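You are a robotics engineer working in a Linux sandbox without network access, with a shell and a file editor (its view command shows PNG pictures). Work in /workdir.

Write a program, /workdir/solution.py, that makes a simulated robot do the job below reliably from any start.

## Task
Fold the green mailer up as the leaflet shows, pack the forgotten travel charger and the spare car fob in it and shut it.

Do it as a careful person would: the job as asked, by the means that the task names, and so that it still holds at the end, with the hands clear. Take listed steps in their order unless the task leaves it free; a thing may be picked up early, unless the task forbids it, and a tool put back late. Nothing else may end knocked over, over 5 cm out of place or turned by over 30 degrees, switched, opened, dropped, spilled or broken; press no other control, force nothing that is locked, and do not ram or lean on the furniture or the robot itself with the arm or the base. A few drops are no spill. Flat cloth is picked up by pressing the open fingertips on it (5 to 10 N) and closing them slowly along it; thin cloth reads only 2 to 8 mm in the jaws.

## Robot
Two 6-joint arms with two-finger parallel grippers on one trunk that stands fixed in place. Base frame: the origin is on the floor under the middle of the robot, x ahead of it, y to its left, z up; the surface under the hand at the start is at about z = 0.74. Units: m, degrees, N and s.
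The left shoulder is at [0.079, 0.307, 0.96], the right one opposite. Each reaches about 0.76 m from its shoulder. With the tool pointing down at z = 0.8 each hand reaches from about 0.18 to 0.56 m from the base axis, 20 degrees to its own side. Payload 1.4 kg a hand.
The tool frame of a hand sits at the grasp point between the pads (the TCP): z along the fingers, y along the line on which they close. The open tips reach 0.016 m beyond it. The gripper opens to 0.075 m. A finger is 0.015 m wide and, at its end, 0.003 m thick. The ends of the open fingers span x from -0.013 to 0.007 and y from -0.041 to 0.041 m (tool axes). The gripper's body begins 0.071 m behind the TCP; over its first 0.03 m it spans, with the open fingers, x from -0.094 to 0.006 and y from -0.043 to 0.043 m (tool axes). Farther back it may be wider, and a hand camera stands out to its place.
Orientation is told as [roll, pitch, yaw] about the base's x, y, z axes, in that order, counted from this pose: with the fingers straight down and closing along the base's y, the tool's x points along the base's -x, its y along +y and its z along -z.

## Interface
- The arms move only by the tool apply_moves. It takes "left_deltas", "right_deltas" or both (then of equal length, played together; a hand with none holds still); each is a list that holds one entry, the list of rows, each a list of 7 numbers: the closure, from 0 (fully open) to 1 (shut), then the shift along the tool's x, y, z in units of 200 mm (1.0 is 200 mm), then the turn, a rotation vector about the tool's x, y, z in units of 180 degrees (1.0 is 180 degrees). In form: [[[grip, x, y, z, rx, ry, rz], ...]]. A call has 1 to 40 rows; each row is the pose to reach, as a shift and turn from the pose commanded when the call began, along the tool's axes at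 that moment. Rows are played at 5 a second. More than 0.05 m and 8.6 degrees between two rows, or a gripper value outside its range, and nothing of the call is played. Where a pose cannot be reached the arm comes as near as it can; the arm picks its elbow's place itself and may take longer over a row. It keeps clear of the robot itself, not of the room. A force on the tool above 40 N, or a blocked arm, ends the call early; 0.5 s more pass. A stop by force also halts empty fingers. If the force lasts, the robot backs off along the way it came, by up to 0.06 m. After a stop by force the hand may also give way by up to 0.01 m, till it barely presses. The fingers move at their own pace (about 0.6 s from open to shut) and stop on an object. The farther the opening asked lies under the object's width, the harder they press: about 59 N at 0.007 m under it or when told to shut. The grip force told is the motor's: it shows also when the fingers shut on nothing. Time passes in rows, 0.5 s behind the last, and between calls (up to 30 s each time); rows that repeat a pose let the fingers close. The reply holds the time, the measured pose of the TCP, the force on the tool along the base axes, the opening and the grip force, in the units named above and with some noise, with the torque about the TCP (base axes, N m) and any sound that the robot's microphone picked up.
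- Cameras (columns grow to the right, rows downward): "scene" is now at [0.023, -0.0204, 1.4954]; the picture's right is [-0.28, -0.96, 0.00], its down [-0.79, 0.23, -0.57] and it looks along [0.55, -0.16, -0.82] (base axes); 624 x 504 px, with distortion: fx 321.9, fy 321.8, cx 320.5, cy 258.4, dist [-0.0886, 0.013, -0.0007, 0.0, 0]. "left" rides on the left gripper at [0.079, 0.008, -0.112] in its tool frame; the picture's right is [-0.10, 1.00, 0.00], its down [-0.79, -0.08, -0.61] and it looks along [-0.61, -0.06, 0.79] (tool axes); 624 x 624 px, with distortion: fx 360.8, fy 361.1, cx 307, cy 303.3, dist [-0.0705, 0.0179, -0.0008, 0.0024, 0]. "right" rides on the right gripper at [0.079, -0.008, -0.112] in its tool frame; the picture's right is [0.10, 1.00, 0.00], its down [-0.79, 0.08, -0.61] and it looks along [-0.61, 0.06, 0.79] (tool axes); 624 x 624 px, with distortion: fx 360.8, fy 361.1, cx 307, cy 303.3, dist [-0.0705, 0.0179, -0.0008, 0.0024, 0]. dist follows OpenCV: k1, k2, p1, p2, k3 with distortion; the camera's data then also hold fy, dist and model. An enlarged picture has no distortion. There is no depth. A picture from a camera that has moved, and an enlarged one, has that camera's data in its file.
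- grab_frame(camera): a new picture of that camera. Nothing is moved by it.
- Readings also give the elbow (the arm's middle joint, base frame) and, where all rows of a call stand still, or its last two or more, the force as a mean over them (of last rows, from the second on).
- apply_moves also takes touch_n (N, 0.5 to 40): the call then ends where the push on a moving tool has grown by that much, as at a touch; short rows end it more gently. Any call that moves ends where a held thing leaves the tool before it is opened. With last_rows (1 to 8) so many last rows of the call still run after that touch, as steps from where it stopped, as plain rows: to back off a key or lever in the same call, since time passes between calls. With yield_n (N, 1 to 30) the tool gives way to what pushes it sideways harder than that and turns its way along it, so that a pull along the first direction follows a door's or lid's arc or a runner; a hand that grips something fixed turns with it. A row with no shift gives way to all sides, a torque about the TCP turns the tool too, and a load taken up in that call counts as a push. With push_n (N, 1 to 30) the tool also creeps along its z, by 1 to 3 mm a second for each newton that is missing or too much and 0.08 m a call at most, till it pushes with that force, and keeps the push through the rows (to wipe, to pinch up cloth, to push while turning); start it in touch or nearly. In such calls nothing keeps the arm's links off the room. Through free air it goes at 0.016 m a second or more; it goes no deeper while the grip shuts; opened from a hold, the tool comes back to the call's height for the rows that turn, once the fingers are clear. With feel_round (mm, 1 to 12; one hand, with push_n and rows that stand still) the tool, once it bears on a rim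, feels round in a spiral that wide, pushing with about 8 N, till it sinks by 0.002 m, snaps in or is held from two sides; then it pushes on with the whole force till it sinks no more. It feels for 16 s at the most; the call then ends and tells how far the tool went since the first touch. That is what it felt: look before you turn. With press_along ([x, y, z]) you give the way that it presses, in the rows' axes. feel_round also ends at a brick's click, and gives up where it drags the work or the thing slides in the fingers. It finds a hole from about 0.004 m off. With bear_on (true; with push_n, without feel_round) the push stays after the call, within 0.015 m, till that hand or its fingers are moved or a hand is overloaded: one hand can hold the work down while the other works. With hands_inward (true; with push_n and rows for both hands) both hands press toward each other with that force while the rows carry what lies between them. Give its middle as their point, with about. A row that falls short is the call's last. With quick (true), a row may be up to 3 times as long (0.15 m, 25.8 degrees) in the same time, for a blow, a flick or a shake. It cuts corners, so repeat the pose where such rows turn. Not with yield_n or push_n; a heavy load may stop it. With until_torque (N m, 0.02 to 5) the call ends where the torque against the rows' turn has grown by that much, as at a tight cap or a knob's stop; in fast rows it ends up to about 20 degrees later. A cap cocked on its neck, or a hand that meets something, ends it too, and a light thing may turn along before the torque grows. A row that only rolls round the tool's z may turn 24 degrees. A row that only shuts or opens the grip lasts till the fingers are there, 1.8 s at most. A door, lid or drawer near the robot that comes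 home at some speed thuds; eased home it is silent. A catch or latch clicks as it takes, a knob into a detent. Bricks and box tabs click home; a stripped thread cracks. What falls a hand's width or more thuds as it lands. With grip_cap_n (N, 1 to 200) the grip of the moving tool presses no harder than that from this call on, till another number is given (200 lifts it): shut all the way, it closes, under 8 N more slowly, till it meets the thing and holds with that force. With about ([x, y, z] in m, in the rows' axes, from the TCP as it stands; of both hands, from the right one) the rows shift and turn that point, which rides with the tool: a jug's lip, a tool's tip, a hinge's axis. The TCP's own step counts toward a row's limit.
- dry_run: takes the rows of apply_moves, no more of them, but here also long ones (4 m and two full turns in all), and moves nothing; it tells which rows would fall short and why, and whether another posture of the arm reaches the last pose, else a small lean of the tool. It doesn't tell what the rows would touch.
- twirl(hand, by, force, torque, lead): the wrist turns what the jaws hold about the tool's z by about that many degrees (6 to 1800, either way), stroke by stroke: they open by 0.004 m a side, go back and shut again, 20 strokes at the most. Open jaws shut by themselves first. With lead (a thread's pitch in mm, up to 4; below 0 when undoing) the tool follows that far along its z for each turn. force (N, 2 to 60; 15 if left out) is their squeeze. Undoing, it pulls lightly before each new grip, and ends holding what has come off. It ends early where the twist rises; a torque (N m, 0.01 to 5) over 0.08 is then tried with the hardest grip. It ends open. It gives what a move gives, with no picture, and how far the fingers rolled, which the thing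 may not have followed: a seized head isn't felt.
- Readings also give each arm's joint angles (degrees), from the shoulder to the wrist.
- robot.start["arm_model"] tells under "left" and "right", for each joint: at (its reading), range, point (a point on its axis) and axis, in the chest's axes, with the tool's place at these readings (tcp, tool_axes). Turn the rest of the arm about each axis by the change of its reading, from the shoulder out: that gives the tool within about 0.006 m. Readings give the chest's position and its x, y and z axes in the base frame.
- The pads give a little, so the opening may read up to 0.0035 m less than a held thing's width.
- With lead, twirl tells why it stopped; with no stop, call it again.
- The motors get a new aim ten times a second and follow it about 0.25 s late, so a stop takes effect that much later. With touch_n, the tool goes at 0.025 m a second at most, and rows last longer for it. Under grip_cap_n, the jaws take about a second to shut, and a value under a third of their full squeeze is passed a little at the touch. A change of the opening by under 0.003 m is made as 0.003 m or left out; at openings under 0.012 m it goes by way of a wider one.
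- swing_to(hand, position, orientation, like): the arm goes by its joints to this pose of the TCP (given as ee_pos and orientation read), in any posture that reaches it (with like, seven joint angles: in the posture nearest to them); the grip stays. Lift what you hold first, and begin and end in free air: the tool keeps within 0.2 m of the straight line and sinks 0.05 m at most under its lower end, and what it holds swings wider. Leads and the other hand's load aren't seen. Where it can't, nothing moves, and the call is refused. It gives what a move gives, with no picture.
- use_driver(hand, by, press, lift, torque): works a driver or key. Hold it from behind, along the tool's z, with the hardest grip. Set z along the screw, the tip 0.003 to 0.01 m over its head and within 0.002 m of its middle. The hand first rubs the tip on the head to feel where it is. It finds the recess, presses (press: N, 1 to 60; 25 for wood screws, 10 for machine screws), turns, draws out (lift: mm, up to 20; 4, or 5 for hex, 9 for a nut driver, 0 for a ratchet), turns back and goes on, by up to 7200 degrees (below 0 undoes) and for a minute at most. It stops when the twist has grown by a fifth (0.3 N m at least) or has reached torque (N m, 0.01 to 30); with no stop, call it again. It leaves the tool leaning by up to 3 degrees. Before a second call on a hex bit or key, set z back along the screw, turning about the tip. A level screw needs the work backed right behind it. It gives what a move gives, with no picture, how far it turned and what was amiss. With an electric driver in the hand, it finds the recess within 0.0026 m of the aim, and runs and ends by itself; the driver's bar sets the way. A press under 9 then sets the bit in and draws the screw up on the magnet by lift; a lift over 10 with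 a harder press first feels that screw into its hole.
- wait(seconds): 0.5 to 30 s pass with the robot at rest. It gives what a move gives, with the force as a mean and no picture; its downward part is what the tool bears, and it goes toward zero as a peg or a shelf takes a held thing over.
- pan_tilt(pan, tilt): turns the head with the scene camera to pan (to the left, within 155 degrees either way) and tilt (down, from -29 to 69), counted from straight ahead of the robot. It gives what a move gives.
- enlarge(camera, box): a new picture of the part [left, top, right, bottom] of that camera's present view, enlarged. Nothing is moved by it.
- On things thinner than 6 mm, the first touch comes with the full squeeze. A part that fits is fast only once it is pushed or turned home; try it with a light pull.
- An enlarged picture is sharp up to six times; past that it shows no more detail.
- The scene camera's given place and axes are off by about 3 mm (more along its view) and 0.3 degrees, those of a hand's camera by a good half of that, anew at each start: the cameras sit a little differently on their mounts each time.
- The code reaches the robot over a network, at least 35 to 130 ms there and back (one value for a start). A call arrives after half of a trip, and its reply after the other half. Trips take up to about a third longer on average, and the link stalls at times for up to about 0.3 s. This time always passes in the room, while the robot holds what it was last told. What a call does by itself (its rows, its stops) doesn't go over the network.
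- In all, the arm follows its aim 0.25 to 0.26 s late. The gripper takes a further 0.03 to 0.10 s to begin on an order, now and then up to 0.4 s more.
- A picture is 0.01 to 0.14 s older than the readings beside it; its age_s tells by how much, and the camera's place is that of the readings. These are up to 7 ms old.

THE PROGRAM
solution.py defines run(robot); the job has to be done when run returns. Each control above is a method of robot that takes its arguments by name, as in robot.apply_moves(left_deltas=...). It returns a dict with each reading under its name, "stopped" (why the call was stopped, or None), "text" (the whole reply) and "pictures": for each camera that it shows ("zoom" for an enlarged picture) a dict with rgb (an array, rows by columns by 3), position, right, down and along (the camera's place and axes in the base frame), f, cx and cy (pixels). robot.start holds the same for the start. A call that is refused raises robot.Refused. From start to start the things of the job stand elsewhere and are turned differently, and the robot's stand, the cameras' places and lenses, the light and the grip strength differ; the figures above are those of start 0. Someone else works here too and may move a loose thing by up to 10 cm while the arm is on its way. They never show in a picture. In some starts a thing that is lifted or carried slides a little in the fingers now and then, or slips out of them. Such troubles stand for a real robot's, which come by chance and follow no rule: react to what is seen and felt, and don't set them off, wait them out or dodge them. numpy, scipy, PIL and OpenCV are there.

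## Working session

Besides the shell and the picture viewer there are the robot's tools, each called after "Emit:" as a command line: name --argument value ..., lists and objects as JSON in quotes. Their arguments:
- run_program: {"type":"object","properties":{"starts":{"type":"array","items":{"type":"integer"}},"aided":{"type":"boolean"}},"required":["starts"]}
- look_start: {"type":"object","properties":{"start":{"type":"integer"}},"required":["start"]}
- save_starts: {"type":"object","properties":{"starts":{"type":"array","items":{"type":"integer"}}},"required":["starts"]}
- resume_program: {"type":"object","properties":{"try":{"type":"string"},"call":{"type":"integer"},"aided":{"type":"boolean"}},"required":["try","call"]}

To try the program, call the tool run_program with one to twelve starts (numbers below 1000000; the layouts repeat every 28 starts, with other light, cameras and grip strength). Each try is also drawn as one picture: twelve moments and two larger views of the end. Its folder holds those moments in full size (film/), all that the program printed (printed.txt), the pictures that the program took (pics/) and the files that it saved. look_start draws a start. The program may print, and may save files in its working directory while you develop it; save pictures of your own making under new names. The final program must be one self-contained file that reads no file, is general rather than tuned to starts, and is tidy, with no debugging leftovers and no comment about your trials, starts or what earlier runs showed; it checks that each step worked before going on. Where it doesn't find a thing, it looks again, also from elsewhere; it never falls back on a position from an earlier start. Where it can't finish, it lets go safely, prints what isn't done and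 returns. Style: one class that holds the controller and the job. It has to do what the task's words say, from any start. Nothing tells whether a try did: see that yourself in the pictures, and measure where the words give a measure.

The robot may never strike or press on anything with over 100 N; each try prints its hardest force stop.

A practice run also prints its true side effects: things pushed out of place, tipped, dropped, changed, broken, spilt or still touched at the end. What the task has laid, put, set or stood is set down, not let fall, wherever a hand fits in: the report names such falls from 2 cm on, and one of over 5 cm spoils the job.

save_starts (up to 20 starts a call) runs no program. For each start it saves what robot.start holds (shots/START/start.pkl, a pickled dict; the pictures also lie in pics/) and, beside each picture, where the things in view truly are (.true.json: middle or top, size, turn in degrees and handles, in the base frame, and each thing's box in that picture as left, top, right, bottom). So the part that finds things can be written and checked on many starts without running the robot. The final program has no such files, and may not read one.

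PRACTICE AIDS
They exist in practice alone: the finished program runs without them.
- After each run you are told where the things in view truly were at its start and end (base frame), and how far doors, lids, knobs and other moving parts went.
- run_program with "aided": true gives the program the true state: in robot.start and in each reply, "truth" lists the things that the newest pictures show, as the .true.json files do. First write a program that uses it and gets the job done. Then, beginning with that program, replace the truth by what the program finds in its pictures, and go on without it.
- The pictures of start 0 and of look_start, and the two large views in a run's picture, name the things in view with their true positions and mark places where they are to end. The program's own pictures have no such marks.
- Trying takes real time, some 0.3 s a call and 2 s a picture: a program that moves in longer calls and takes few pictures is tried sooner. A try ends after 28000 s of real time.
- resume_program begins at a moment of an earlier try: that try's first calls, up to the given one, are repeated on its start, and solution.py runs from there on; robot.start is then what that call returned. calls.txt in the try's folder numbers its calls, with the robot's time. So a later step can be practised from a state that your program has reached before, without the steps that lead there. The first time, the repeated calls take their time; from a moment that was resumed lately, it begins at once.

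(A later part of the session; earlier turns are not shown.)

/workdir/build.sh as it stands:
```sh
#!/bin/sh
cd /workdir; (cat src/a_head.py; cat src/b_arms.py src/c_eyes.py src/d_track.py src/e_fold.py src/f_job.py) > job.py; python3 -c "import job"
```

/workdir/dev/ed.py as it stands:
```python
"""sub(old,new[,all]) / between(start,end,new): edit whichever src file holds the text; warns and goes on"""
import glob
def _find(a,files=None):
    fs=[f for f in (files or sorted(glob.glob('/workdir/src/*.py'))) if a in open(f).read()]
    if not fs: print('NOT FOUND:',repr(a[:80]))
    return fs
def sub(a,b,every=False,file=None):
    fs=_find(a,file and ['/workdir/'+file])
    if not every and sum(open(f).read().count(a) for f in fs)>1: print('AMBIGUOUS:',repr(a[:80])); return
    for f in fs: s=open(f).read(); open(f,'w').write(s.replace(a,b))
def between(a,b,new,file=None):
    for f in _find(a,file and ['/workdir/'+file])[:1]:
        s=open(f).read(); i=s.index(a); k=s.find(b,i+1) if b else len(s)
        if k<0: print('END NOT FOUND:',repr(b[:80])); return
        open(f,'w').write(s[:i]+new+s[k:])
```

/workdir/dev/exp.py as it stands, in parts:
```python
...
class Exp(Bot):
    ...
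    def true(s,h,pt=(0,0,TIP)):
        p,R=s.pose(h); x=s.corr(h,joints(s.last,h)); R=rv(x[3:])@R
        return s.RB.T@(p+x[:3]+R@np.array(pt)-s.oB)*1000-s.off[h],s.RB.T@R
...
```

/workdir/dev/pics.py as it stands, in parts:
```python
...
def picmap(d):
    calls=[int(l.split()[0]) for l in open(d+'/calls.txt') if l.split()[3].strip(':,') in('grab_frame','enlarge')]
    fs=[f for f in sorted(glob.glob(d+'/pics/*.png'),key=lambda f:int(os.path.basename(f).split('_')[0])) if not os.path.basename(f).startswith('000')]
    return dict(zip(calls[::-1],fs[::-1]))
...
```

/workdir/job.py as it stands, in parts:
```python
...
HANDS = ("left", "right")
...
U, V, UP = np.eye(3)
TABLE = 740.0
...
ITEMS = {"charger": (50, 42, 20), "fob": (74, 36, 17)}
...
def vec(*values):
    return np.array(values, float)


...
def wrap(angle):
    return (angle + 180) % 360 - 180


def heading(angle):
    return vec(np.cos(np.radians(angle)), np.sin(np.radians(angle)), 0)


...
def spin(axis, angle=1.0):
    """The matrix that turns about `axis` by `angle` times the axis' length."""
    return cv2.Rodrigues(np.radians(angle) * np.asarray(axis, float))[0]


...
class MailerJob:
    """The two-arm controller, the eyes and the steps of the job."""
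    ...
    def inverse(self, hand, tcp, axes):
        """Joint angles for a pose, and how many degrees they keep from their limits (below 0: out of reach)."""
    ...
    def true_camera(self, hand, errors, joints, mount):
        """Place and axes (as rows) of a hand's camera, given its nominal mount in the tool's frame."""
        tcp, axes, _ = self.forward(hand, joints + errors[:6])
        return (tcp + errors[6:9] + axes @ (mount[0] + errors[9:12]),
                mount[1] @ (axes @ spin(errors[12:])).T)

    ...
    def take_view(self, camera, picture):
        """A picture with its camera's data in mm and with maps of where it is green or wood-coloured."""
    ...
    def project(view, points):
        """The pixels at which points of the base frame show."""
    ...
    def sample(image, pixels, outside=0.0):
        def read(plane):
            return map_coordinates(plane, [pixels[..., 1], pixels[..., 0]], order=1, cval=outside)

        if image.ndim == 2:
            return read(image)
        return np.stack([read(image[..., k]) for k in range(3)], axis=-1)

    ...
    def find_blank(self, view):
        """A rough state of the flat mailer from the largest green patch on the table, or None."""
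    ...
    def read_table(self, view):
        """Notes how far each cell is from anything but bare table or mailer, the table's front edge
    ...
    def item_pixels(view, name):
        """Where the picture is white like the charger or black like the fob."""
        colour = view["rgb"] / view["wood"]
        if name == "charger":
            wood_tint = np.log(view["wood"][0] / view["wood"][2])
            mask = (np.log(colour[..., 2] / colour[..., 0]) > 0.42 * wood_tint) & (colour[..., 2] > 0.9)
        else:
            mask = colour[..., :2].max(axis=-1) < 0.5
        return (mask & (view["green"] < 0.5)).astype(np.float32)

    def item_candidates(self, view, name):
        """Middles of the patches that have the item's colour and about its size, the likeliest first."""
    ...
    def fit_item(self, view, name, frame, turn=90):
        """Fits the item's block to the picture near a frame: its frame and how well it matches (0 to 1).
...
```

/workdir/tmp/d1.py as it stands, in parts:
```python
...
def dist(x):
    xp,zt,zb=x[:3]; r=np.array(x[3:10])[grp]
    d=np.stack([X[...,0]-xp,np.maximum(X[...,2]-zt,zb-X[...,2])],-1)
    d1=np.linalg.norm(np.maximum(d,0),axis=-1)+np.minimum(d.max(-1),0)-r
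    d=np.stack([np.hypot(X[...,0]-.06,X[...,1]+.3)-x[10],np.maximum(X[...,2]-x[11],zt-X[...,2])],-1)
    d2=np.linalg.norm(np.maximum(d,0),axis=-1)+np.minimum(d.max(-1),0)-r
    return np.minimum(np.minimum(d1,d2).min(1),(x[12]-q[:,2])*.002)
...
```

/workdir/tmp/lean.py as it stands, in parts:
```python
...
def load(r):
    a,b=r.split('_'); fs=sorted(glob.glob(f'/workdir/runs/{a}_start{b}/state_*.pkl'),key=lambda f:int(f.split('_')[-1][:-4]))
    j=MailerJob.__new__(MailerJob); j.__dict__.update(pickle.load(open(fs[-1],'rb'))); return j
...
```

View /workdir/tmp/a.png

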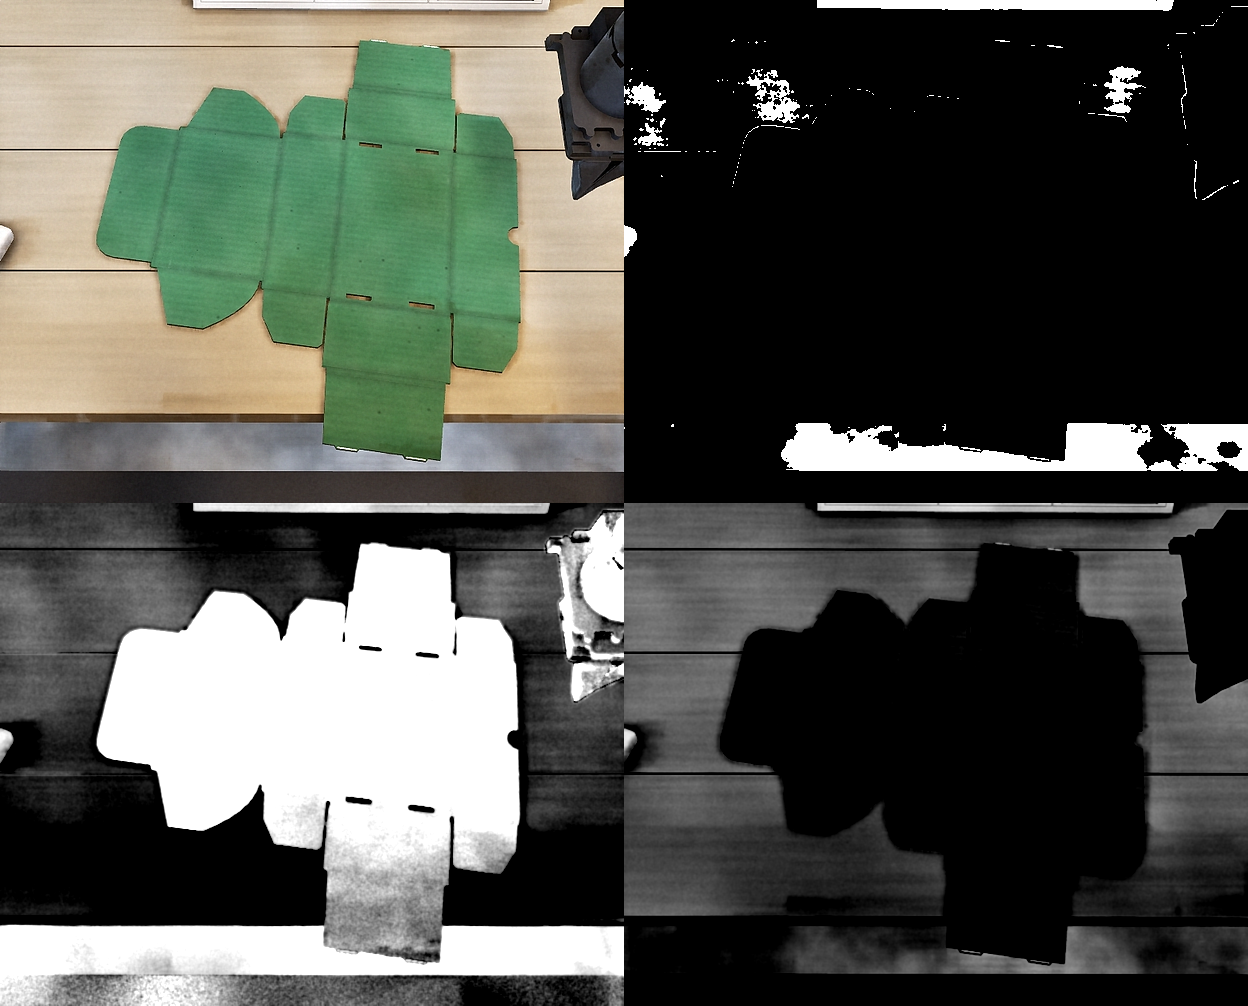

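Emit:
save_starts --starts '[320,321,322,323,324,325,326,327,328,329,330,331,332,333,334,335,336,337,338,339]'

```text
shots/320: start.pkl, pics/000_scene.true.json, pics/000_right.true.json, pics/000_left.true.json
shots/321: start.pkl, pics/000_scene.true.json, pics/000_right.true.json, pics/000_left.true.json
shots/322: start.pkl, pics/000_scene.true.json, pics/000_right.true.json, pics/000_left.true.json
shots/323: start.pkl, pics/000_scene.true.json, pics/000_right.true.json, pics/000_left.true.json
shots/324: start.pkl, pics/000_scene.true.json, pics/000_right.true.json, pics/000_left.true.json
shots/325: start.pkl, pics/000_scene.true.json, pics/000_right.true.json, pics/000_left.true.json
shots/326: start.pkl, pics/000_scene.true.json, pics/000_right.true.json, pics/000_left.true.json
shots/327: start.pkl, pics/000_scene.true.json, pics/000_right.true.json, pics/000_left.true.json
shots/328: start.pkl, pics/000_scene.true.json, pics/000_right.true.json, pics/000_left.true.json
shots/329: start.pkl, pics/000_scene.true.json, pics/000_right.true.json, pics/000_left.true.json
shots/330: start.pkl, pics/000_scene.true.json, pics/000_right.true.json, pics/000_left.true.json
shots/331: start.pkl, pics/000_scene.true.json, pics/000_right.true.json, pics/000_left.true.json
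shots/332: start.pkl, pics/000_scene.true.json, pics/000_right.true.json, pics/000_left.true.json
shots/333: start.pkl, pics/000_scene.true.json, pics/000_right.true.json, pics/000_left.true.json
shots/334: start.pkl, pics/000_scene.true.json, pics/000_right.true.json, pics/000_left.true.json
shots/335: start.pkl, pics/000_scene.true.json, pics/000_right.true.json, pics/000_left.true.json
shots/336: start.pkl, pics/000_scene.true.json, pics/000_right.true.json, pics/000_left.true.json
shots/337: start.pkl, pics/000_scene.true.json, pics/000_right.true.json, pics/000_left.true.json
shots/338: start.pkl, pics/000_scene.true.json, pics/000_right.true.json, pics/000_left.true.json
shots/339: start.pkl, pics/000_scene.true.json, pics/000_right.true.json, pics/000_left.true.json
```

Emit:
save_starts --starts '[340,341,342,343,344,345,346,347,348,349,350,351,352,353,354,355,356,357,358,359]'

```text
shots/340: start.pkl, pics/000_scene.true.json, pics/000_right.true.json, pics/000_left.true.json
shots/341: start.pkl, pics/000_scene.true.json, pics/000_right.true.json, pics/000_left.true.json
shots/342: start.pkl, pics/000_scene.true.json, pics/000_right.true.json, pics/000_left.true.json
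shots/343: start.pkl, pics/000_scene.true.json, pics/000_right.true.json, pics/000_left.true.json
shots/344: start.pkl, pics/000_scene.true.json, pics/000_right.true.json, pics/000_left.true.json
shots/345: start.pkl, pics/000_scene.true.json, pics/000_right.true.json, pics/000_left.true.json
shots/346: start.pkl, pics/000_scene.true.json, pics/000_right.true.json, pics/000_left.true.json
shots/347: start.pkl, pics/000_scene.true.json, pics/000_right.true.json, pics/000_left.true.json
shots/348: start.pkl, pics/000_scene.true.json, pics/000_right.true.json, pics/000_left.true.json
shots/349: start.pkl, pics/000_scene.true.json, pics/000_right.true.json, pics/000_left.true.json
shots/350: start.pkl, pics/000_scene.true.json, pics/000_right.true.json, pics/000_left.true.json
shots/351: start.pkl, pics/000_scene.true.json, pics/000_right.true.json, pics/000_left.true.json
shots/352: start.pkl, pics/000_scene.true.json, pics/000_right.true.json, pics/000_left.true.json
shots/353: start.pkl, pics/000_scene.true.json, pics/000_right.true.json, pics/000_left.true.json
shots/354: start.pkl, pics/000_scene.true.json, pics/000_right.true.json, pics/000_left.true.json
shots/355: start.pkl, pics/000_scene.true.json, pics/000_right.true.json, pics/000_left.true.json
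shots/356: start.pkl, pics/000_scene.true.json, pics/000_right.true.json, pics/000_left.true.json
shots/357: start.pkl, pics/000_scene.true.json, pics/000_right.true.json, pics/000_left.true.json
shots/358: start.pkl, pics/000_scene.true.json, pics/000_right.true.json, pics/000_left.true.json
shots/359: start.pkl, pics/000_scene.true.json, pics/000_right.true.json, pics/000_left.true.json
```

```bash
cd /workdir && cat tmp/i1.py; cat tmp/i2.py; cat shots/300/pics/000_scene.true.json | head -c 1200; grep -n "item" dev/wrap.py | head
```

```text
import sys; sys.path[:0]=['/workdir','/workdir/dev']
from job import *; from pics import *
import pickle,re
ims=[];lab=[]
j=MailerJob.__new__(MailerJob); j.wood={}
for r,n,c in [('049_17',25,'scene'),('049_17',29,'left'),('049_13',25,'scene'),('049_13',27,'left'),('049_4',25,'scene'),('049_4',29,'left'),('049_24',26,'scene'),('049_24',29,'left')]:
    d=rundir(r); p=load(picmap(d)[n]); j.wood={}
    v=j.take_view('left',p)
    L=[l for l in open(d+'/log.txt') if l.startswith(f'[{n} ') and 'item charger' in l][0]
    a=[np.array(x.split(),float) for x in re.findall(r'\[([^\]t]*)\]',L)]; t=a[0]-a[1]
    m=vec(t[0],t[1],TABLE)
    ring=j.project(v,m+np.array([R*heading(a) for a in range(0,360,10) for R in (55,65,75)]))
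    col=j.sample(v['rgb'],ring)[j.sample(v['warm'],ring)>.5]; w=np.median(col,0)
    c=v['rgb']/w; tint=np.log(c[...,2]/c[...,0])/np.log(w[0]/w[2])
    q=j.project(v,m+10*UP); h=int(np.ptp(ring,axis=0).max()*.4); sl=np.s_[max(0,int(q[1])-h):int(q[1])+h,max(0,int(q[0])-h):int(q[0])+h]
    ims+=[p['rgb'][sl][...,::-1],np.dstack([(tint>.42)*255,(tint>.22)*255,(tint>.1)*255])[sl].astype('u1'),np.dstack([(c[...,2]>1.2)*255,(c[...,2]>1.05)*255,(c[...,2]>.9)*255])[sl].astype('u1')]
montage(ims,6,240)
import sys; sys.path[:0]=['/workdir','/workdir/dev']
from job import *; from pics import *
import pickle,re,time
np.set_printoptions(precision=1,suppress=True)
j=MailerJob.__new__(MailerJob)
for r in ('049_17','049_13','049_4','049_24'):
    d=rundir(r); P=picmap(d); st=pickle.load(open(d+'/state_22.pkl','rb')); seen=set()
    for L in open(d+'/log.txt'):
        if ' item ' not in L: continue
        n=int(L[1:].split()[0]); name=L.split()[3]
        if n in seen or (r=='049_17' and n>30): continue
        seen.add(n)
        a=[np.array(x.split(),float) for x in re.findall(r'\[([^\]t]*)\]',L)]; t=a[0]-a[1]
        hand='scene' not in P[n] and 'zoom' not in P[n]; j.wood=dict(st['wood'])
        v=j.take_view(P[n].split('_')[-1][:-4] if hand else 'scene',load(P[n])); t0=time.time()
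        f,q=j.fit_item(v,name,dict(x=t[0],y=t[1],yaw=t[2]+3) if hand else dict(x=a[0][0],y=a[0][1],yaw=0),8 if hand else 90); e=vec(*f.values())-t; e[2]=(e[2]+90)%180-90
        print(r,n,name,'hand' if hand else 'scene',e,'%.2f'%q,'old',a[1],'%.1fs'%(time.time()-t0))
{"time_s": 0.0, "things": [{"name": "green mailer", "centre": [0.491, -0.108, 0.741], "size": [0.192, 0.115, 0.003], "yaw": -115.0, "tilt": 0, "foot_top_z": [0.74, 0.743], "box": [291, 263, 360, 307]}, {"name": "forgotten travel charger", "centre": [0.435, 0.179, 0.75], "size": [0.05, 0.042, 0.02], "yaw": -70.0, "tilt": 0, "foot_top_z": [0.74, 0.76], "box": [223, 303, 243, 322]}, {"name": "green mailer inside", "top": [0.494, -0.11, 0.743], "size": [0.148, 0.088], "yaw": -115.0}, {"name": "spare car fob", "centre": [0.652, -0.384, 0.748], "size": [0.074, 0.036, 0.017], "yaw": -28.0, "tilt": 0, "foot_top_z": [0.74, 0.757], "box": [388, 227, 400, 243]}, {"name": "green mailer right inner wall", "centre": [0.406, -0.293, 0.741], "handles": [[0.396, -0.316, 0.741]], "moves": "turns", "axis": [-0.91, 0.42, 0.0], "pivot": [0.42, -0.263, 0.741], "now": 0.0, "shut_open": [90.0, 0.0], "box": [377, 281, 404, 317]}, {"name": "green mailer right wall top", "centre": [0.421, -0.26, 0.741], "moves": "turns", "axis": [-0.91, 0.42, 0.0], "pivot": [0.423, -0.256, 0.741], "now": 0.0, "shut_open": [90.0, 0.0], "box": [375, 281, 382, 312]}, {"name": "green mailer right outer wall", "centre": [0.437, -12:        s.f=open('log.txt','w',buffering=1); s.n=0; s.t0=time.time(); s.truth={}; s.items={}; s.meta=[]; s.until=until; s.skip=None; s.shown={}
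24:            elif t['name'].split()[-1] in ITEMS: s.items[t['name'].split()[-1]]=vec(1000*t['centre'][0],1000*t['centre'][1],t['yaw'],1000*t['centre'][2]-740)
32:        for k,v in s.truth.items():
34:        for k,v in s.items.items():
42:            for h,p in paths.items():
56:    def fit_item(s,v,n,*a):
57:        f,q=MailerJob.fit_item(s,v,n,*a); p=vec(*f.values()); d=p-s.items.get(n,np.r_[p,0])[:3]; d[2]=(d[2]+90)%180-90; s.say('item',n,p,'err',d,f'{q:.2f}'); return f,q
66:            for h,(e,m) in getattr(s,'last_fit',{}).items(): s.say('cal',h,e,'misfit',m)
71:    def is_packed(s,n): r=MailerJob.is_packed(s,n); s.say('packed?',n,r,s.items.get(n)); return r
78:        d=dict({k:v for k,v in s.__dict__.items() if k not in('robot','f','t0','meta','until','skip')},what=step.what)
```

```bash
cd /workdir && cat > tmp/itemset.py <<'X'
import sys; sys.path[:0]=['/workdir','/workdir/dev']
from job import *; from pics import *
import pickle,re
def entries():
    out=[]
    for d in sorted(glob.glob('/workdir/runs/0[4-9][0-9]_start*')):
        if not os.path.exists(d+'/log.txt'): continue
        st=sorted(glob.glob(d+'/state_*.pkl'),key=lambda f:int(f.split('_')[-1][:-4]))
        if not st: continue
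        try: P=picmap(d); wood=pickle.load(open(st[0],'rb'))['wood']
        except Exception as e: continue
        seen=set(); cnt={}
        for L in open(d+'/log.txt'):
            if '] item ' not in L: continue
            n=int(L[1:].split()[0]); name=L.split()[3]
            if n in seen or n not in P: continue
            seen.add(n)
            a=[np.array(x.split(),float) for x in re.findall(r'\[([^\]t]*)\]',L)]; t=a[0]-a[1]
            cam=P[n].split('_')[-1][:-4]; hand=cam in HANDS
            cnt[name,hand]=cnt.get((name,hand),0)+1
            if cnt[name,hand]>4 or np.abs(a[1][:2]).max()>25: continue
            out.append(dict(run=d.split('/')[-1],n=n,name=name,cam=cam if hand else 'scene',pic=P[n],truth=t,est=a[0],wood=wood,q=float(L.split()[-1])))
    return out
if __name__=='__main__':
    E=entries(); pickle.dump(E,open('/workdir/tmp/itemset.pkl','wb')); print(len(E))
    import collections; print(collections.Counter((e['name'],e['cam']=='scene') for e in E))
    for k in [(n,s) for n in ITEMS for s in (True,False)]:
        q=sorted((e['q'],e['run'],e['n']) for e in E if (e['name'],e['cam']=='scene')==k); print(k,q[:8],'median',q[len(q)//2][0])
X
python3 tmp/itemset.py; cat dev/wrap.py | sed -n 1,110p
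```

```text
541
Counter({('charger', True): 181, ('fob', True): 148, ('charger', False): 117, ('fob', False): 95})
('charger', True) [(0.45, '060_start207', 34), (0.45, '060_start207', 45), (0.46, '060_start207', 51), (0.7, '060_start207', 39), (0.75, '049_start17', 25), (0.75, '049_start17', 38), (0.76, '049_start24', 26), (0.77, '049_start13', 46)] median 0.99
('charger', False) [(0.72, '049_start17', 29), (0.73, '049_start17', 42), (0.73, '049_start17', 55), (0.75, '049_start24', 29), (0.82, '054_start2', 387), (0.85, '049_start13', 27), (0.85, '049_start13', 38), (0.89, '049_start4', 29)] median 0.98
('fob', True) [(0.84, '049_start13', 50), (0.84, '049_start24', 43), (0.84, '049_start24', 54), (0.85, '049_start13', 60), (0.85, '049_start4', 68), (0.86, '049_start4', 57), (0.87, '057_start173', 399), (0.87, '060_start208', 66)] median 0.97
('fob', False) [(0.74, '057_start187', 374), (0.78, '049_start4', 60), (0.79, '057_start187', 42), (0.8, '049_start4', 45), (0.83, '060_start208', 384), (0.84, '049_start24', 46), (0.84, '056_start167', 389), (0.85, '057_start177', 418)] median 0.91


# ---------------- dev wrapper
import pickle,time,glob,traceback
np.set_printoptions(precision=1,suppress=True,linewidth=220)
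TN={'front wall':'front','back wall':'back','lid':'lid','tuck flap':'tuck'}
for _h in HANDS: TN.update({f'{_h} front ear':f'{_h} front ear',f'{_h} back ear':f'{_h} back ear',f'{_h} lid wing':f'{_h} wing',f'{_h} outer wall':f'{_h} outer',f'{_h} wall top':f'{_h} rim',f'{_h} inner wall':f'{_h} inner'})
def short(n): return ''.join(w[0] for w in n.split()).upper()
class Done(BaseException): pass
class Dev(MailerJob):
    def __init__(s,robot,resume=None,until=None):
        s.f=open('log.txt','w',buffering=1); s.n=0; s.t0=time.time(); s.truth={}; s.items={}; s.meta=[]; s.until=until; s.skip=None; s.shown={}
        if resume:
            ds=[pickle.load(open(f,'rb')) for r in resume.split() for f in glob.glob(f'/workdir/runs/{r}*/state_*.pkl')]
            key=lambda d:abs(d['reading']['t']-robot.start['t'])+sum(100*np.abs(np.subtract(d['reading'][h+'_ee_pos'],robot.start[h+'_ee_pos'])).sum() for h in HANDS)
            d=min(ds,key=key); print('resume mismatch %.2f'%key(d),file=s.f); s.skip=d.pop('what'); s.__dict__.update(d); s.robot=robot; s.rolled=d.get('rolled',set()); s.held=s.held and Hold(*s.held[:2],Way(*s.held[2]),s.held[3])
        else: MailerJob.__init__(s,robot)
        s.note(robot.start)
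    def say(s,*a): print(f"[{s.n} t{s.reading['t']:.0f}]",*a,file=s.f)
    def note(s,r):
        for t in r.get('truth') or []:
            if t['name']=='green mailer': s.truth.update(x=1000*t['centre'][0],y=1000*t['centre'][1],yaw=t['yaw'],tilt=t['tilt'])
            elif t['name'][13:] in TN: s.truth[TN[t['name'][13:]]]=t['now']
            elif t['name'].split()[-1] in ITEMS: s.items[t['name'].split()[-1]]=vec(1000*t['centre'][0],1000*t['centre'][1],t['yaw'],1000*t['centre'][2]-740)
    def call(s,name,**kw):
        s.n+=1; r=MailerJob.call(s,name,**kw); s.note(r)
        for x in r.get('text','').split('\n'):
            if any(w in x for w in('of reach','short','heard','stopped')): s.say('  !!',x[:200])
        return r
    def changes(s):
        o=''
        for k,v in s.truth.items():
            if abs(v-s.shown.get(k,0))>=1.5: o+=f' {short(k) if k in CREASES else k}{v:.0f}'; s.shown[k]=v
        for k,v in s.items.items():
            if np.abs(wrap(v-s.shown.get(k,v))).max()>=2: o+=f' {k}{np.round(v).astype(int).tolist()}'; s.shown[k]=v
            s.shown.setdefault(k,v)
        return o
    def move(s,paths,speed=180,frame=None,**k):
        try: MailerJob.move(s,paths,speed,frame,**k)
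        finally:
            o=''
            for h,p in paths.items():
                w=s.where(h,p[-1].point,frame); i=lambda v:str(np.round(v).astype(int).tolist()).replace(' ','')
                o+=f" {h[0]}{i(p[-1].at)} e{i(w.at-p[-1].at)} F{i(s.reading[h+'_ft_force'])}"+(f' w{s.width(h):.1f}' if abs(s.width(h)-p[-1].gap)>1.5 else '')
            s.say(o,'|',s.changes())
    def report(s,tag):
        m,t=s.mailer,s.truth
        o=' '.join(f"{k}{m[k]:.0f}({wrap(m[k]-t.get(k,m[k])):+.1f})" for k in('x','y','yaw'))
        s.say(tag,o,' '.join(f"{short(k)}{m[k]:.0f}({m[k]-t.get(k,m[k]):+.0f})" for k in CREASES if k not in s.fixed and (abs(m[k])>3 or abs(t.get(k,0))>3)))
    def look(s,ranges=None):
        before=dict(s.mailer); t=time.process_time()
        try: MailerJob.look(s,ranges)
        finally: s.meta.append(dict(n=s.n,before=before,ranges=ranges,fixed=set(s.fixed),truth=dict(s.truth),after=dict(s.mailer),wood=dict(s.wood))); s.report(f'LOOK({time.process_time()-t:.1f}s)')
    def relocate(s): MailerJob.relocate(s); s.report('RELOCATE')
    def read_table(s,v): MailerJob.read_table(s,v); s.say('table',s.front_edge,s.back_limit)
    def fit_item(s,v,n,*a):
        f,q=MailerJob.fit_item(s,v,n,*a); p=vec(*f.values()); d=p-s.items.get(n,np.r_[p,0])[:3]; d[2]=(d[2]+90)%180-90; s.say('item',n,p,'err',d,f'{q:.2f}'); return f,q
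    def sight_blank(s,h):
        k=len(s.sightings[h]); MailerJob.sight_blank(s,h)
        if len(s.sightings[h])==k: s.say('no sighting',h)
    def fit_errors(s,h):
        m=MailerJob.fit_errors(s,h); s.last_fit=getattr(s,'last_fit',{}); s.last_fit[h]=(s.errors[h].copy(),m); return m
    def calibrate(s,p):
        try: MailerJob.calibrate(s,p)
        finally:
            for h,(e,m) in getattr(s,'last_fit',{}).items(): s.say('cal',h,e,'misfit',m)
    def feel_table(s,h,w):
        z=s.errors[h][8]; MailerJob.feel_table(s,h,w); s.say('  table dz %.1f'%(s.errors[h][8]-z))
    def look_from_side(s,h): MailerJob.look_from_side(s,h); s.report('SIDE')
    def is_gone(s,*a): r=MailerJob.is_gone(s,*a); s.say('gone?',r); return r
    def is_packed(s,n): r=MailerJob.is_packed(s,n); s.say('packed?',n,r,s.items.get(n)); return r
    def survey(s):
        if not s.skip: MailerJob.survey(s)
    def withdraw(s): s.say('WITHDRAW'); traceback.print_exc(limit=-3,file=s.f) if __import__('sys').exc_info()[0] else 0; MailerJob.withdraw(s)
    def attempt(s,step):
        if s.skip and step.what!=s.skip: return
        s.skip=None
        d=dict({k:v for k,v in s.__dict__.items() if k not in('robot','f','t0','meta','until','skip')},what=step.what)
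        if s.held: d['held']=(*s.held[:2],tuple(s.held.way),s.held.frame)
        try: pickle.dump(d,open(f'state_{s.n}.pkl','wb'))
        except Exception as e: s.say('no state',e)
        s.say(f'=== {step.what} (wall {time.time()-s.t0:.0f})')
        if s.until and step.what.startswith(s.until): raise Done
        MailerJob.attempt(s,step)
def run(robot):
    j=Dev(robot,**OPTIONS)
    try: j.run()
    except Done: pass
    except Exception: traceback.print_exc(file=j.f); print('DEV CRASH')
    finally: pickle.dump(j.meta,open('meta.pkl','wb')); j.say('END',j.truth,j.items,'wall %.0f'%(time.time()-j.t0))
```

```bash
cd /workdir && cat > tmp/i3.py <<'X'
import sys; sys.path[:0]=['/workdir','/workdir/dev']
from job import *; from pics import *
import pickle,json
np.set_printoptions(precision=2,suppress=True)
E=pickle.load(open('tmp/itemset.pkl','rb'))
for d in sorted(glob.glob('shots/*')):
    f=d+'/pics/000_scene.png'
    for t in json.load(open(f[:-4]+'.true.json'))['things']:
        n=t['name'].split()[-1]
        if n in ITEMS: E.append(dict(run=d,n=0,name=n,cam='scene',pic=f,truth=vec(1000*t['centre'][0],1000*t['centre'][1],t['yaw']),wood={},shot=True))
j=MailerJob.__new__(MailerJob)
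R=[]
for e in E:
    j.wood=dict(e['wood']); v=j.take_view(e['cam'],load(e['pic'])); t=e['truth'] if e['cam']=='scene' and e.get('shot') else e['est']
    L,W,H=ITEMS[e['name']]
    top=vec(L,W,H)*np.array([(u,w,1) for u in np.linspace(-.28,.28,9) for w in np.linspace(-.25,.25,7)])@spin(UP,t[2]).T+(t[0],t[1],TABLE)
    ring=vec(t[0],t[1],TABLE)+np.array([r*heading(a) for a in range(0,360,5) for r in (58,66,74)])
    ct=j.sample(v['rgb'],j.project(v,top),np.nan); pr=j.project(v,ring); cr=j.sample(v['rgb'],pr,np.nan); cr=cr[(j.sample(v['green'],pr,1)<.2)&(cr[:,0]>.6*v['wood'][0])]
    if len(cr)<30 or np.isnan(ct).any(): continue
    wt=np.log(v['wood'][0]/v['wood'][2]); 
    f=lambda c:(np.log(c[:,2]/c[:,0]/v['wood'][2]*v['wood'][0])/wt, c[:,2]/v['wood'][2])
    (tt,tb),(rt,rb)=f(ct),f(cr)
    R.append((e['name'],e['cam']=='scene',e.get('shot',0),e['run'],e['n'],wt,np.percentile(tt,20),np.percentile(tb,20),np.median(rt),np.median(rb),np.percentile(rt,90),np.percentile(rb,90),np.median(ct,0),v['wood']))
pickle.dump((E,R),open('tmp/i3.pkl','wb'))
for sc,sh in ((True,0),(True,True),(False,0)):
    r=[x for x in R if x[0]=='charger' and x[1]==sc and x[2]==sh]; A=np.array([x[5:12] for x in r]); print('scene',sc,'shot',sh,len(r))
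    print(' wt, top tint20, top b20, ring tint med, ring b med, ring tint 90, ring b 90')
    for p in (0,2,10,50,90,98,100): print(p,np.percentile(A,p,axis=0))
    k=np.argsort(A[:,1]-A[:,5])[:5]
    for i in k: print('   ',r[i][3:5],A[i],r[i][12],r[i][13])
    k=np.argsort(A[:,2]/A[:,6])[:5]
    for i in k: print('  b',r[i][3:5],A[i],r[i][12],r[i][13])
X
python3 tmp/i3.py
```

```text
scene True shot 0 181
 wt, top tint20, top b20, ring tint med, ring b med, ring tint 90, ring b 90
0 [ 0.14  0.64  1.24 -0.18  0.89 -0.08  0.93]
2 [ 0.2   0.7   1.42 -0.13  0.9  -0.03  0.96]
10 [ 0.26  0.74  1.49 -0.08  0.93  0.01  1.  ]
50 [0.36 0.86 1.67 0.02 1.   0.11 1.07]
90 [0.43 1.02 1.83 0.09 1.06 0.2  1.14]
98 [0.56 1.11 2.   0.2  1.18 0.36 1.24]
100 [0.57 1.31 2.2  0.26 1.21 0.46 1.27]
    ('056_start156', 34) [0.35 0.72 1.56 0.13 1.04 0.2  1.09] [258.65 248.81 235.08] [214.14 190.02 150.53]
    ('056_start156', 51) [0.35 0.71 1.55 0.13 1.04 0.18 1.1 ] [258.71 247.36 234.07] [214.14 190.02 150.53]
    ('060_start207', 45) [0.26 1.   1.72 0.26 1.19 0.46 1.26] [258.38 258.43 258.4 ] [195.35 175.73 150.33]
    ('060_start207', 34) [0.26 1.   1.71 0.26 1.19 0.46 1.27] [258.43 258.2  258.46] [195.35 175.73 150.33]
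    ('056_start166', 34) [0.54 0.64 1.64 0.05 1.06 0.1  1.12] [258.58 238.3  214.33] [223.39 175.8  129.64]
  b ('054_start9', 34) [ 0.14  1.    1.24 -0.08  1.    0.23  1.08] [258.84 258.81 258.8 ] [239.56 244.41 207.7 ]
  b ('054_start9', 51) [ 0.14  1.    1.24 -0.09  0.98  0.09  1.03] [258.76 258.76 258.82] [239.56 244.41 207.7 ]
  b ('057_start173', 34) [0.2  1.   1.49 0.14 1.02 0.34 1.13] [258.35 258.17 258.31] [211.49 199.15 172.56]
  b ('057_start173', 51) [0.2  0.99 1.49 0.14 1.03 0.34 1.11] [258.19 257.93 258.08] [211.49 199.15 172.56]
  b ('057_start173', 372) [0.2  1.   1.49 0.13 0.99 0.35 1.11] [257.95 258.09 258.16] [211.49 199.15 172.56]
scene True shot True 88
 wt, top tint20, top b20, ring tint med, ring b med, ring tint 90, ring b 90
0 [ 0.17 -0.29  0.19 -0.27  0.89 -0.03  0.93]
2 [ 0.23  0.37  0.28 -0.13  0.9  -0.01  0.97]
10 [ 0.28  0.7   1.38 -0.07  0.93  0.01  1.  ]
50 [ 0.37  0.83  1.69 -0.01  0.98  0.07  1.05]
90 [0.48 0.99 1.87 0.06 1.04 0.15 1.14]
98 [0.55 1.08 1.99 0.08 1.08 0.38 1.27]
100 [0.57 1.21 2.08 0.09 1.12 0.76 1.75]
    ('shots/20', 0) [ 0.39 -0.29  0.19 -0.06  0.95  0.05  1.01] [61.16 51.26 40.24] [231.15 205.62 156.81]
    ('shots/321', 0) [0.47 0.77 2.06 0.07 1.12 0.76 1.75] [254.46 239.46 229.01] [176.92 144.9  110.2 ]
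    ('shots/320', 0) [0.53 0.19 0.21 0.02 0.99 0.07 1.02] [43.03 35.53 29.39] [198.35 164.55 116.29]
    ('shots/349', 0) [ 0.39  0.81  1.83 -0.03  1.    0.68  1.44] [257.92 253.44 241.91] [192.36 166.34 129.68]
    ('shots/328', 0) [ 0.4   0.43  0.3  -0.06  0.94  0.05  1.05] [176.56 169.36 162.83] [204.19 175.02 136.25]
  b ('shots/20', 0) [ 0.39 -0.29  0.19 -0.06  0.95  0.05  1.01] [61.16 51.26 40.24] [231.15 205.62 156.81]
  b ('shots/320', 0) [0.53 0.19 0.21 0.02 0.99 0.07 1.02] [43.03 35.53 29.39] [198.35 164.55 116.29]
  b ('shots/340', 0) [0.28 0.67 0.3  0.06 1.04 0.12 1.07] [57.9  55.13 53.41] [204.75 187.16 154.61]
  b ('shots/328', 0) [ 0.4   0.43  0.3  -0.06  0.94  0.05  1.05] [176.56 169.36 162.83] [204.19 175.02 136.25]
  b ('shots/339', 0) [0.35 0.87 0.45 0.   1.01 0.13 1.16] [242.48 243.99 241.98] [202.78 178.9  142.49]
scene False shot 0 117
 wt, top tint20, top b20, ring tint med, ring b med, ring tint 90, ring b 90
0 [ 0.17 -0.35  0.67 -0.42  0.84 -0.08  0.94]
2 [ 0.23 -0.31  0.69 -0.23  0.85 -0.07  0.95]
10 [ 0.25  0.08  0.97 -0.16  0.87 -0.    0.97]
50 [ 0.33  0.83  1.48 -0.02  0.98  0.12  1.09]
90 [0.41 0.99 1.83 0.1  1.07 0.77 1.41]
98 [0.44 1.11 2.17 0.15 1.1  0.93 1.72]
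100 [0.48 1.47 2.3  0.15 1.13 1.   2.01]
    ('050_start4', 28) [ 0.34 -0.26  0.73 -0.13  0.91  0.92  1.59] [258.38 258.33 253.19] [220.92 196.66 156.61]
    ('051_start4', 28) [ 0.34 -0.22  0.74 -0.13  0.9   0.92  1.6 ] [249.89 244.16 236.65] [221.41 197.52 157.15]
    ('054_start4', 37) [ 0.34 -0.29  0.75 -0.14  0.9   0.8   1.6 ] [225.9  222.09 216.61] [203.5  181.37 144.13]
    ('055_start112', 37) [ 0.17  0.22  0.94 -0.42  0.87  1.    1.31] [241.16 242.91 241.  ] [216.99 207.95 183.41]
    ('049_start4', 29) [ 0.33  0.22  0.94 -0.1   0.93  0.7   1.32] [247.25 241.63 232.01] [201.03 180.37 144.31]
  b ('051_start4', 28) [ 0.34 -0.22  0.74 -0.13  0.9   0.92  1.6 ] [249.89 244.16 236.65] [221.41 197.52 157.15]
  b ('050_start4', 28) [ 0.34 -0.26  0.73 -0.13  0.91  0.92  1.59] [258.38 258.33 253.19] [220.92 196.66 156.61]
  b ('054_start4', 37) [ 0.34 -0.29  0.75 -0.14  0.9   0.8   1.6 ] [225.9  222.09 216.61] [203.5  181.37 144.13]
  b ('057_start168', 358) [0.31 0.53 1.18 0.08 1.05 0.92 1.78] [219.29 219.51 214.3 ] [160.67 147.81 117.77]
  b ('057_start194', 334) [ 0.41 -0.22  0.68 -0.08  0.91  0.03  1.  ] [219.46 210.53 201.46] [180.88 156.86 120.01]
```

```bash
cd /workdir && cat > tmp/i4.py <<'X'
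import sys; sys.path[:0]=['/workdir','/workdir/dev']
from job import *; from pics import *
import pickle,json,multiprocessing as mp
np.set_printoptions(precision=1,suppress=True)
E=[e for e in pickle.load(open('/workdir/tmp/itemset.pkl','rb')) if int(e['run'][:3])>=50]
def view_of(j,e):
    p=load(e['pic']); j.wood=dict(e['wood'])
    if e['cam']!='scene':
        fs=[f for f in glob.glob('/workdir/runs/'+e['run']+'/state_*.pkl') if int(f.split('_')[-1][:-4])<=e['n']]
        d=pickle.load(open(max(fs,key=lambda f:int(f.split('_')[-1][:-4])),'rb')); h=e['cam']
        j.arms,j.posture=d['arms'],d['posture']; m=d['sightings'][h][0][1]
        rows=np.array([p['right'],p['down'],p['along']]); ax=Rotation.from_matrix(rows.T@m[1]).as_matrix(); tcp=1000*vec(*p['position'])-ax@m[0]
        q=j.inverse(h,tcp,ax)[0]; pl,rw=j.true_camera(h,d['errors'][h],q,m); p=dict(p,position=pl/1000,right=rw[0],down=rw[1],along=rw[2])
    return j.take_view(e['cam'],p)
def one(e):
    j=MailerJob.__new__(MailerJob); v=view_of(j,e); t=e['truth']; hand=e['cam']!='scene'
    f,q=j.fit_item(v,e['name'],dict(x=t[0]+2,y=t[1]-2,yaw=t[2]+2 if hand else 0),8 if hand else 90); d=vec(*f.values())-t; d[2]=(d[2]+90)%180-90
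    return q,d
if __name__=='__main__':
    names=sys.argv[1:] or list(ITEMS); E=[e for e in E if e['name'] in names]
    R=mp.Pool(os.cpu_count()).map(one,E)
    for n in names:
        for hand in (0,1):
            r=sorted([(round(q,2),e['run'],e['n'],d) for e,(q,d) in zip(E,R) if e['name']==n and (e['cam']!='scene')==hand],key=lambda x:x[0]); D=np.array([x[3] for x in r])
            print(n,'hand' if hand else 'scene',len(r),'median q',r[len(r)//2][0],'rms',np.sqrt((D**2).mean(0)),'max',np.abs(D).max(0)); print('   ',*[f'{a} {b}:{c}' for a,b,c,_ in r[:6]],sep=' | ')
X
nproc; time OMP_NUM_THREADS=1 python3 tmp/i4.py
```

```text
2
charger scene 173 median q 0.99 rms [3.9 4.  0.6] max [11.  12.5  2. ]
    | 0.6 060_start207:45 | 0.61 060_start207:51 | 0.63 060_start207:34 | 0.9 060_start207:39 | 0.95 057_start173:34 | 0.98 050_start17:36
charger hand 110 median q 0.98 rms [3.7 4.4 1.1] max [ 9.  13.8  4.7]
    | 0.87 054_start2:387 | 0.9 056_start162:37 | 0.91 057_start194:390 | 0.92 057_start194:363 | 0.92 060_start210:41 | 0.93 055_start117:37
fob scene 141 median q 0.97 rms [6.1 6.  0.9] max [13.  14.5  3.8]
    | 0.85 055_start124:56 | 0.85 055_start124:429 | 0.87 057_start173:73 | 0.87 057_start173:399 | 0.88 050_start4:50 | 0.88 051_start4:50
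fob hand 91 median q 0.93 rms [4.1 5.  1.5] max [ 9.8 18.2  4.7]
    | 0.58 060_start208:384 | 0.69 055_start124:432 | 0.74 057_start187:374 | 0.75 057_start183:59 | 0.83 057_start187:42 | 0.84 056_start167:389
real	0m30.232s
user	0m50.542s
sys	0m4.982s
```

```bash
cd /workdir && PYTHONPATH=dev python3 - <<'X'
from ed import *
sub('''            wood_tint = np.log(view["wood"][0] / view["wood"][2])
            mask = (np.log(colour[..., 2] / colour[..., 0]) > 0.42 * wood_tint) & (colour[..., 2] > 0.9)
''','''            paleness = np.log(colour[..., 2] / colour[..., 0]) / np.log(view["wood"][0] / view["wood"][2])
            mask = (paleness > 0.42) & (colour[..., 2] > 0.9) & (paleness + colour[..., 2] > 1.85)
''')
X
./build.sh; OMP_NUM_THREADS=1 python3 tmp/i4.py charger
cat > tmp/i5.py <<'X'
import sys; sys.path[:0]=['/workdir','/workdir/dev']
from job import *; from pics import *
import pickle,json,multiprocessing as mp
np.set_printoptions(precision=1,suppress=True)
class Rb:
    def __init__(s,d): s.start=pickle.load(open(d+'/start.pkl','rb'))
def one(d):
    j=MailerJob(Rb(d)); f=d+'/pics/000_scene.png'; v=j.take_view('scene',load(f)); T={t['name']:t for t in json.load(open(f[:-4]+'.true.json'))['things']}
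    j.mailer=j.find_blank(v); o=''
    if j.mailer is None: return d+' NO BLANK'
    t=T['green mailer']; e=vec(j.mailer['x']-1000*t['centre'][0],j.mailer['y']-1000*t['centre'][1],wrap(j.mailer['yaw']-t['yaw']))
    if np.abs(e[:2]).max()>16 or abs(e[2])>4: o+=f' blank {e}'
    j.read_table(v)
    for k,t in T.items():
        n=k.split()[-1]
        if n in ITEMS:
            c=j.item_candidates(v,n); dist=[np.hypot(*(m[:2]-1000*vec(*t['centre'][:2]))) for m in c]
            if not dist or dist[0]>22: o+=f' {n} {np.round(dist)} at {t["centre"][:2]} box {t["box"]}'
    return o and d+o
if __name__=='__main__':
    print(*filter(None,mp.Pool(2).map(one,sorted(glob.glob('shots/*')))),sep='\n')
X
time OMP_NUM_THREADS=1 python3 tmp/i5.py
```

```text
charger scene 173 median q 0.99 rms [4.  4.  0.6] max [11.  12.5  2. ]
    | 0.98 051_start4:36 | 0.98 054_start1:34 | 0.98 054_start1:51 | 0.98 054_start4:438 | 0.98 055_start115:346 | 0.98 055_start119:51
charger hand 110 median q 0.98 rms [3.7 4.3 0.9] max [ 9.5 13.5  4. ]
    | 0.89 057_start194:363 | 0.91 057_start168:37 | 0.91 057_start194:390 | 0.92 057_start194:417 | 0.93 054_start2:387 | 0.93 055_start117:37multiprocessing.pool.RemoteTraceback: 
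"""
Traceback (most recent call last):
  File "/workdir/tmp/i5.py", line 18, in one
    if not dist or dist[0]>22: o+=f' {n} {np.round(dist)} at {t["centre"][:2]} box {t["box"]}'
                                                                                    ~^^^^^^^
KeyError: 'box'
"""

The above exception was the direct cause of the following exception:

Traceback (most recent call last):
  File "/workdir/tmp/i5.py", line 21, in <module>
    print(*filter(None,mp.Pool(2).map(one,sorted(glob.glob('shots/*')))),sep='\n')
                       ~~~~~~~~~~~~~~^^^^^^^^^^^^^^^^^^^^^^^^^^^^^^^^^^
KeyError: 'box'

real	0m32.243s
user	0m54.477s
sys	0m2.434s
```

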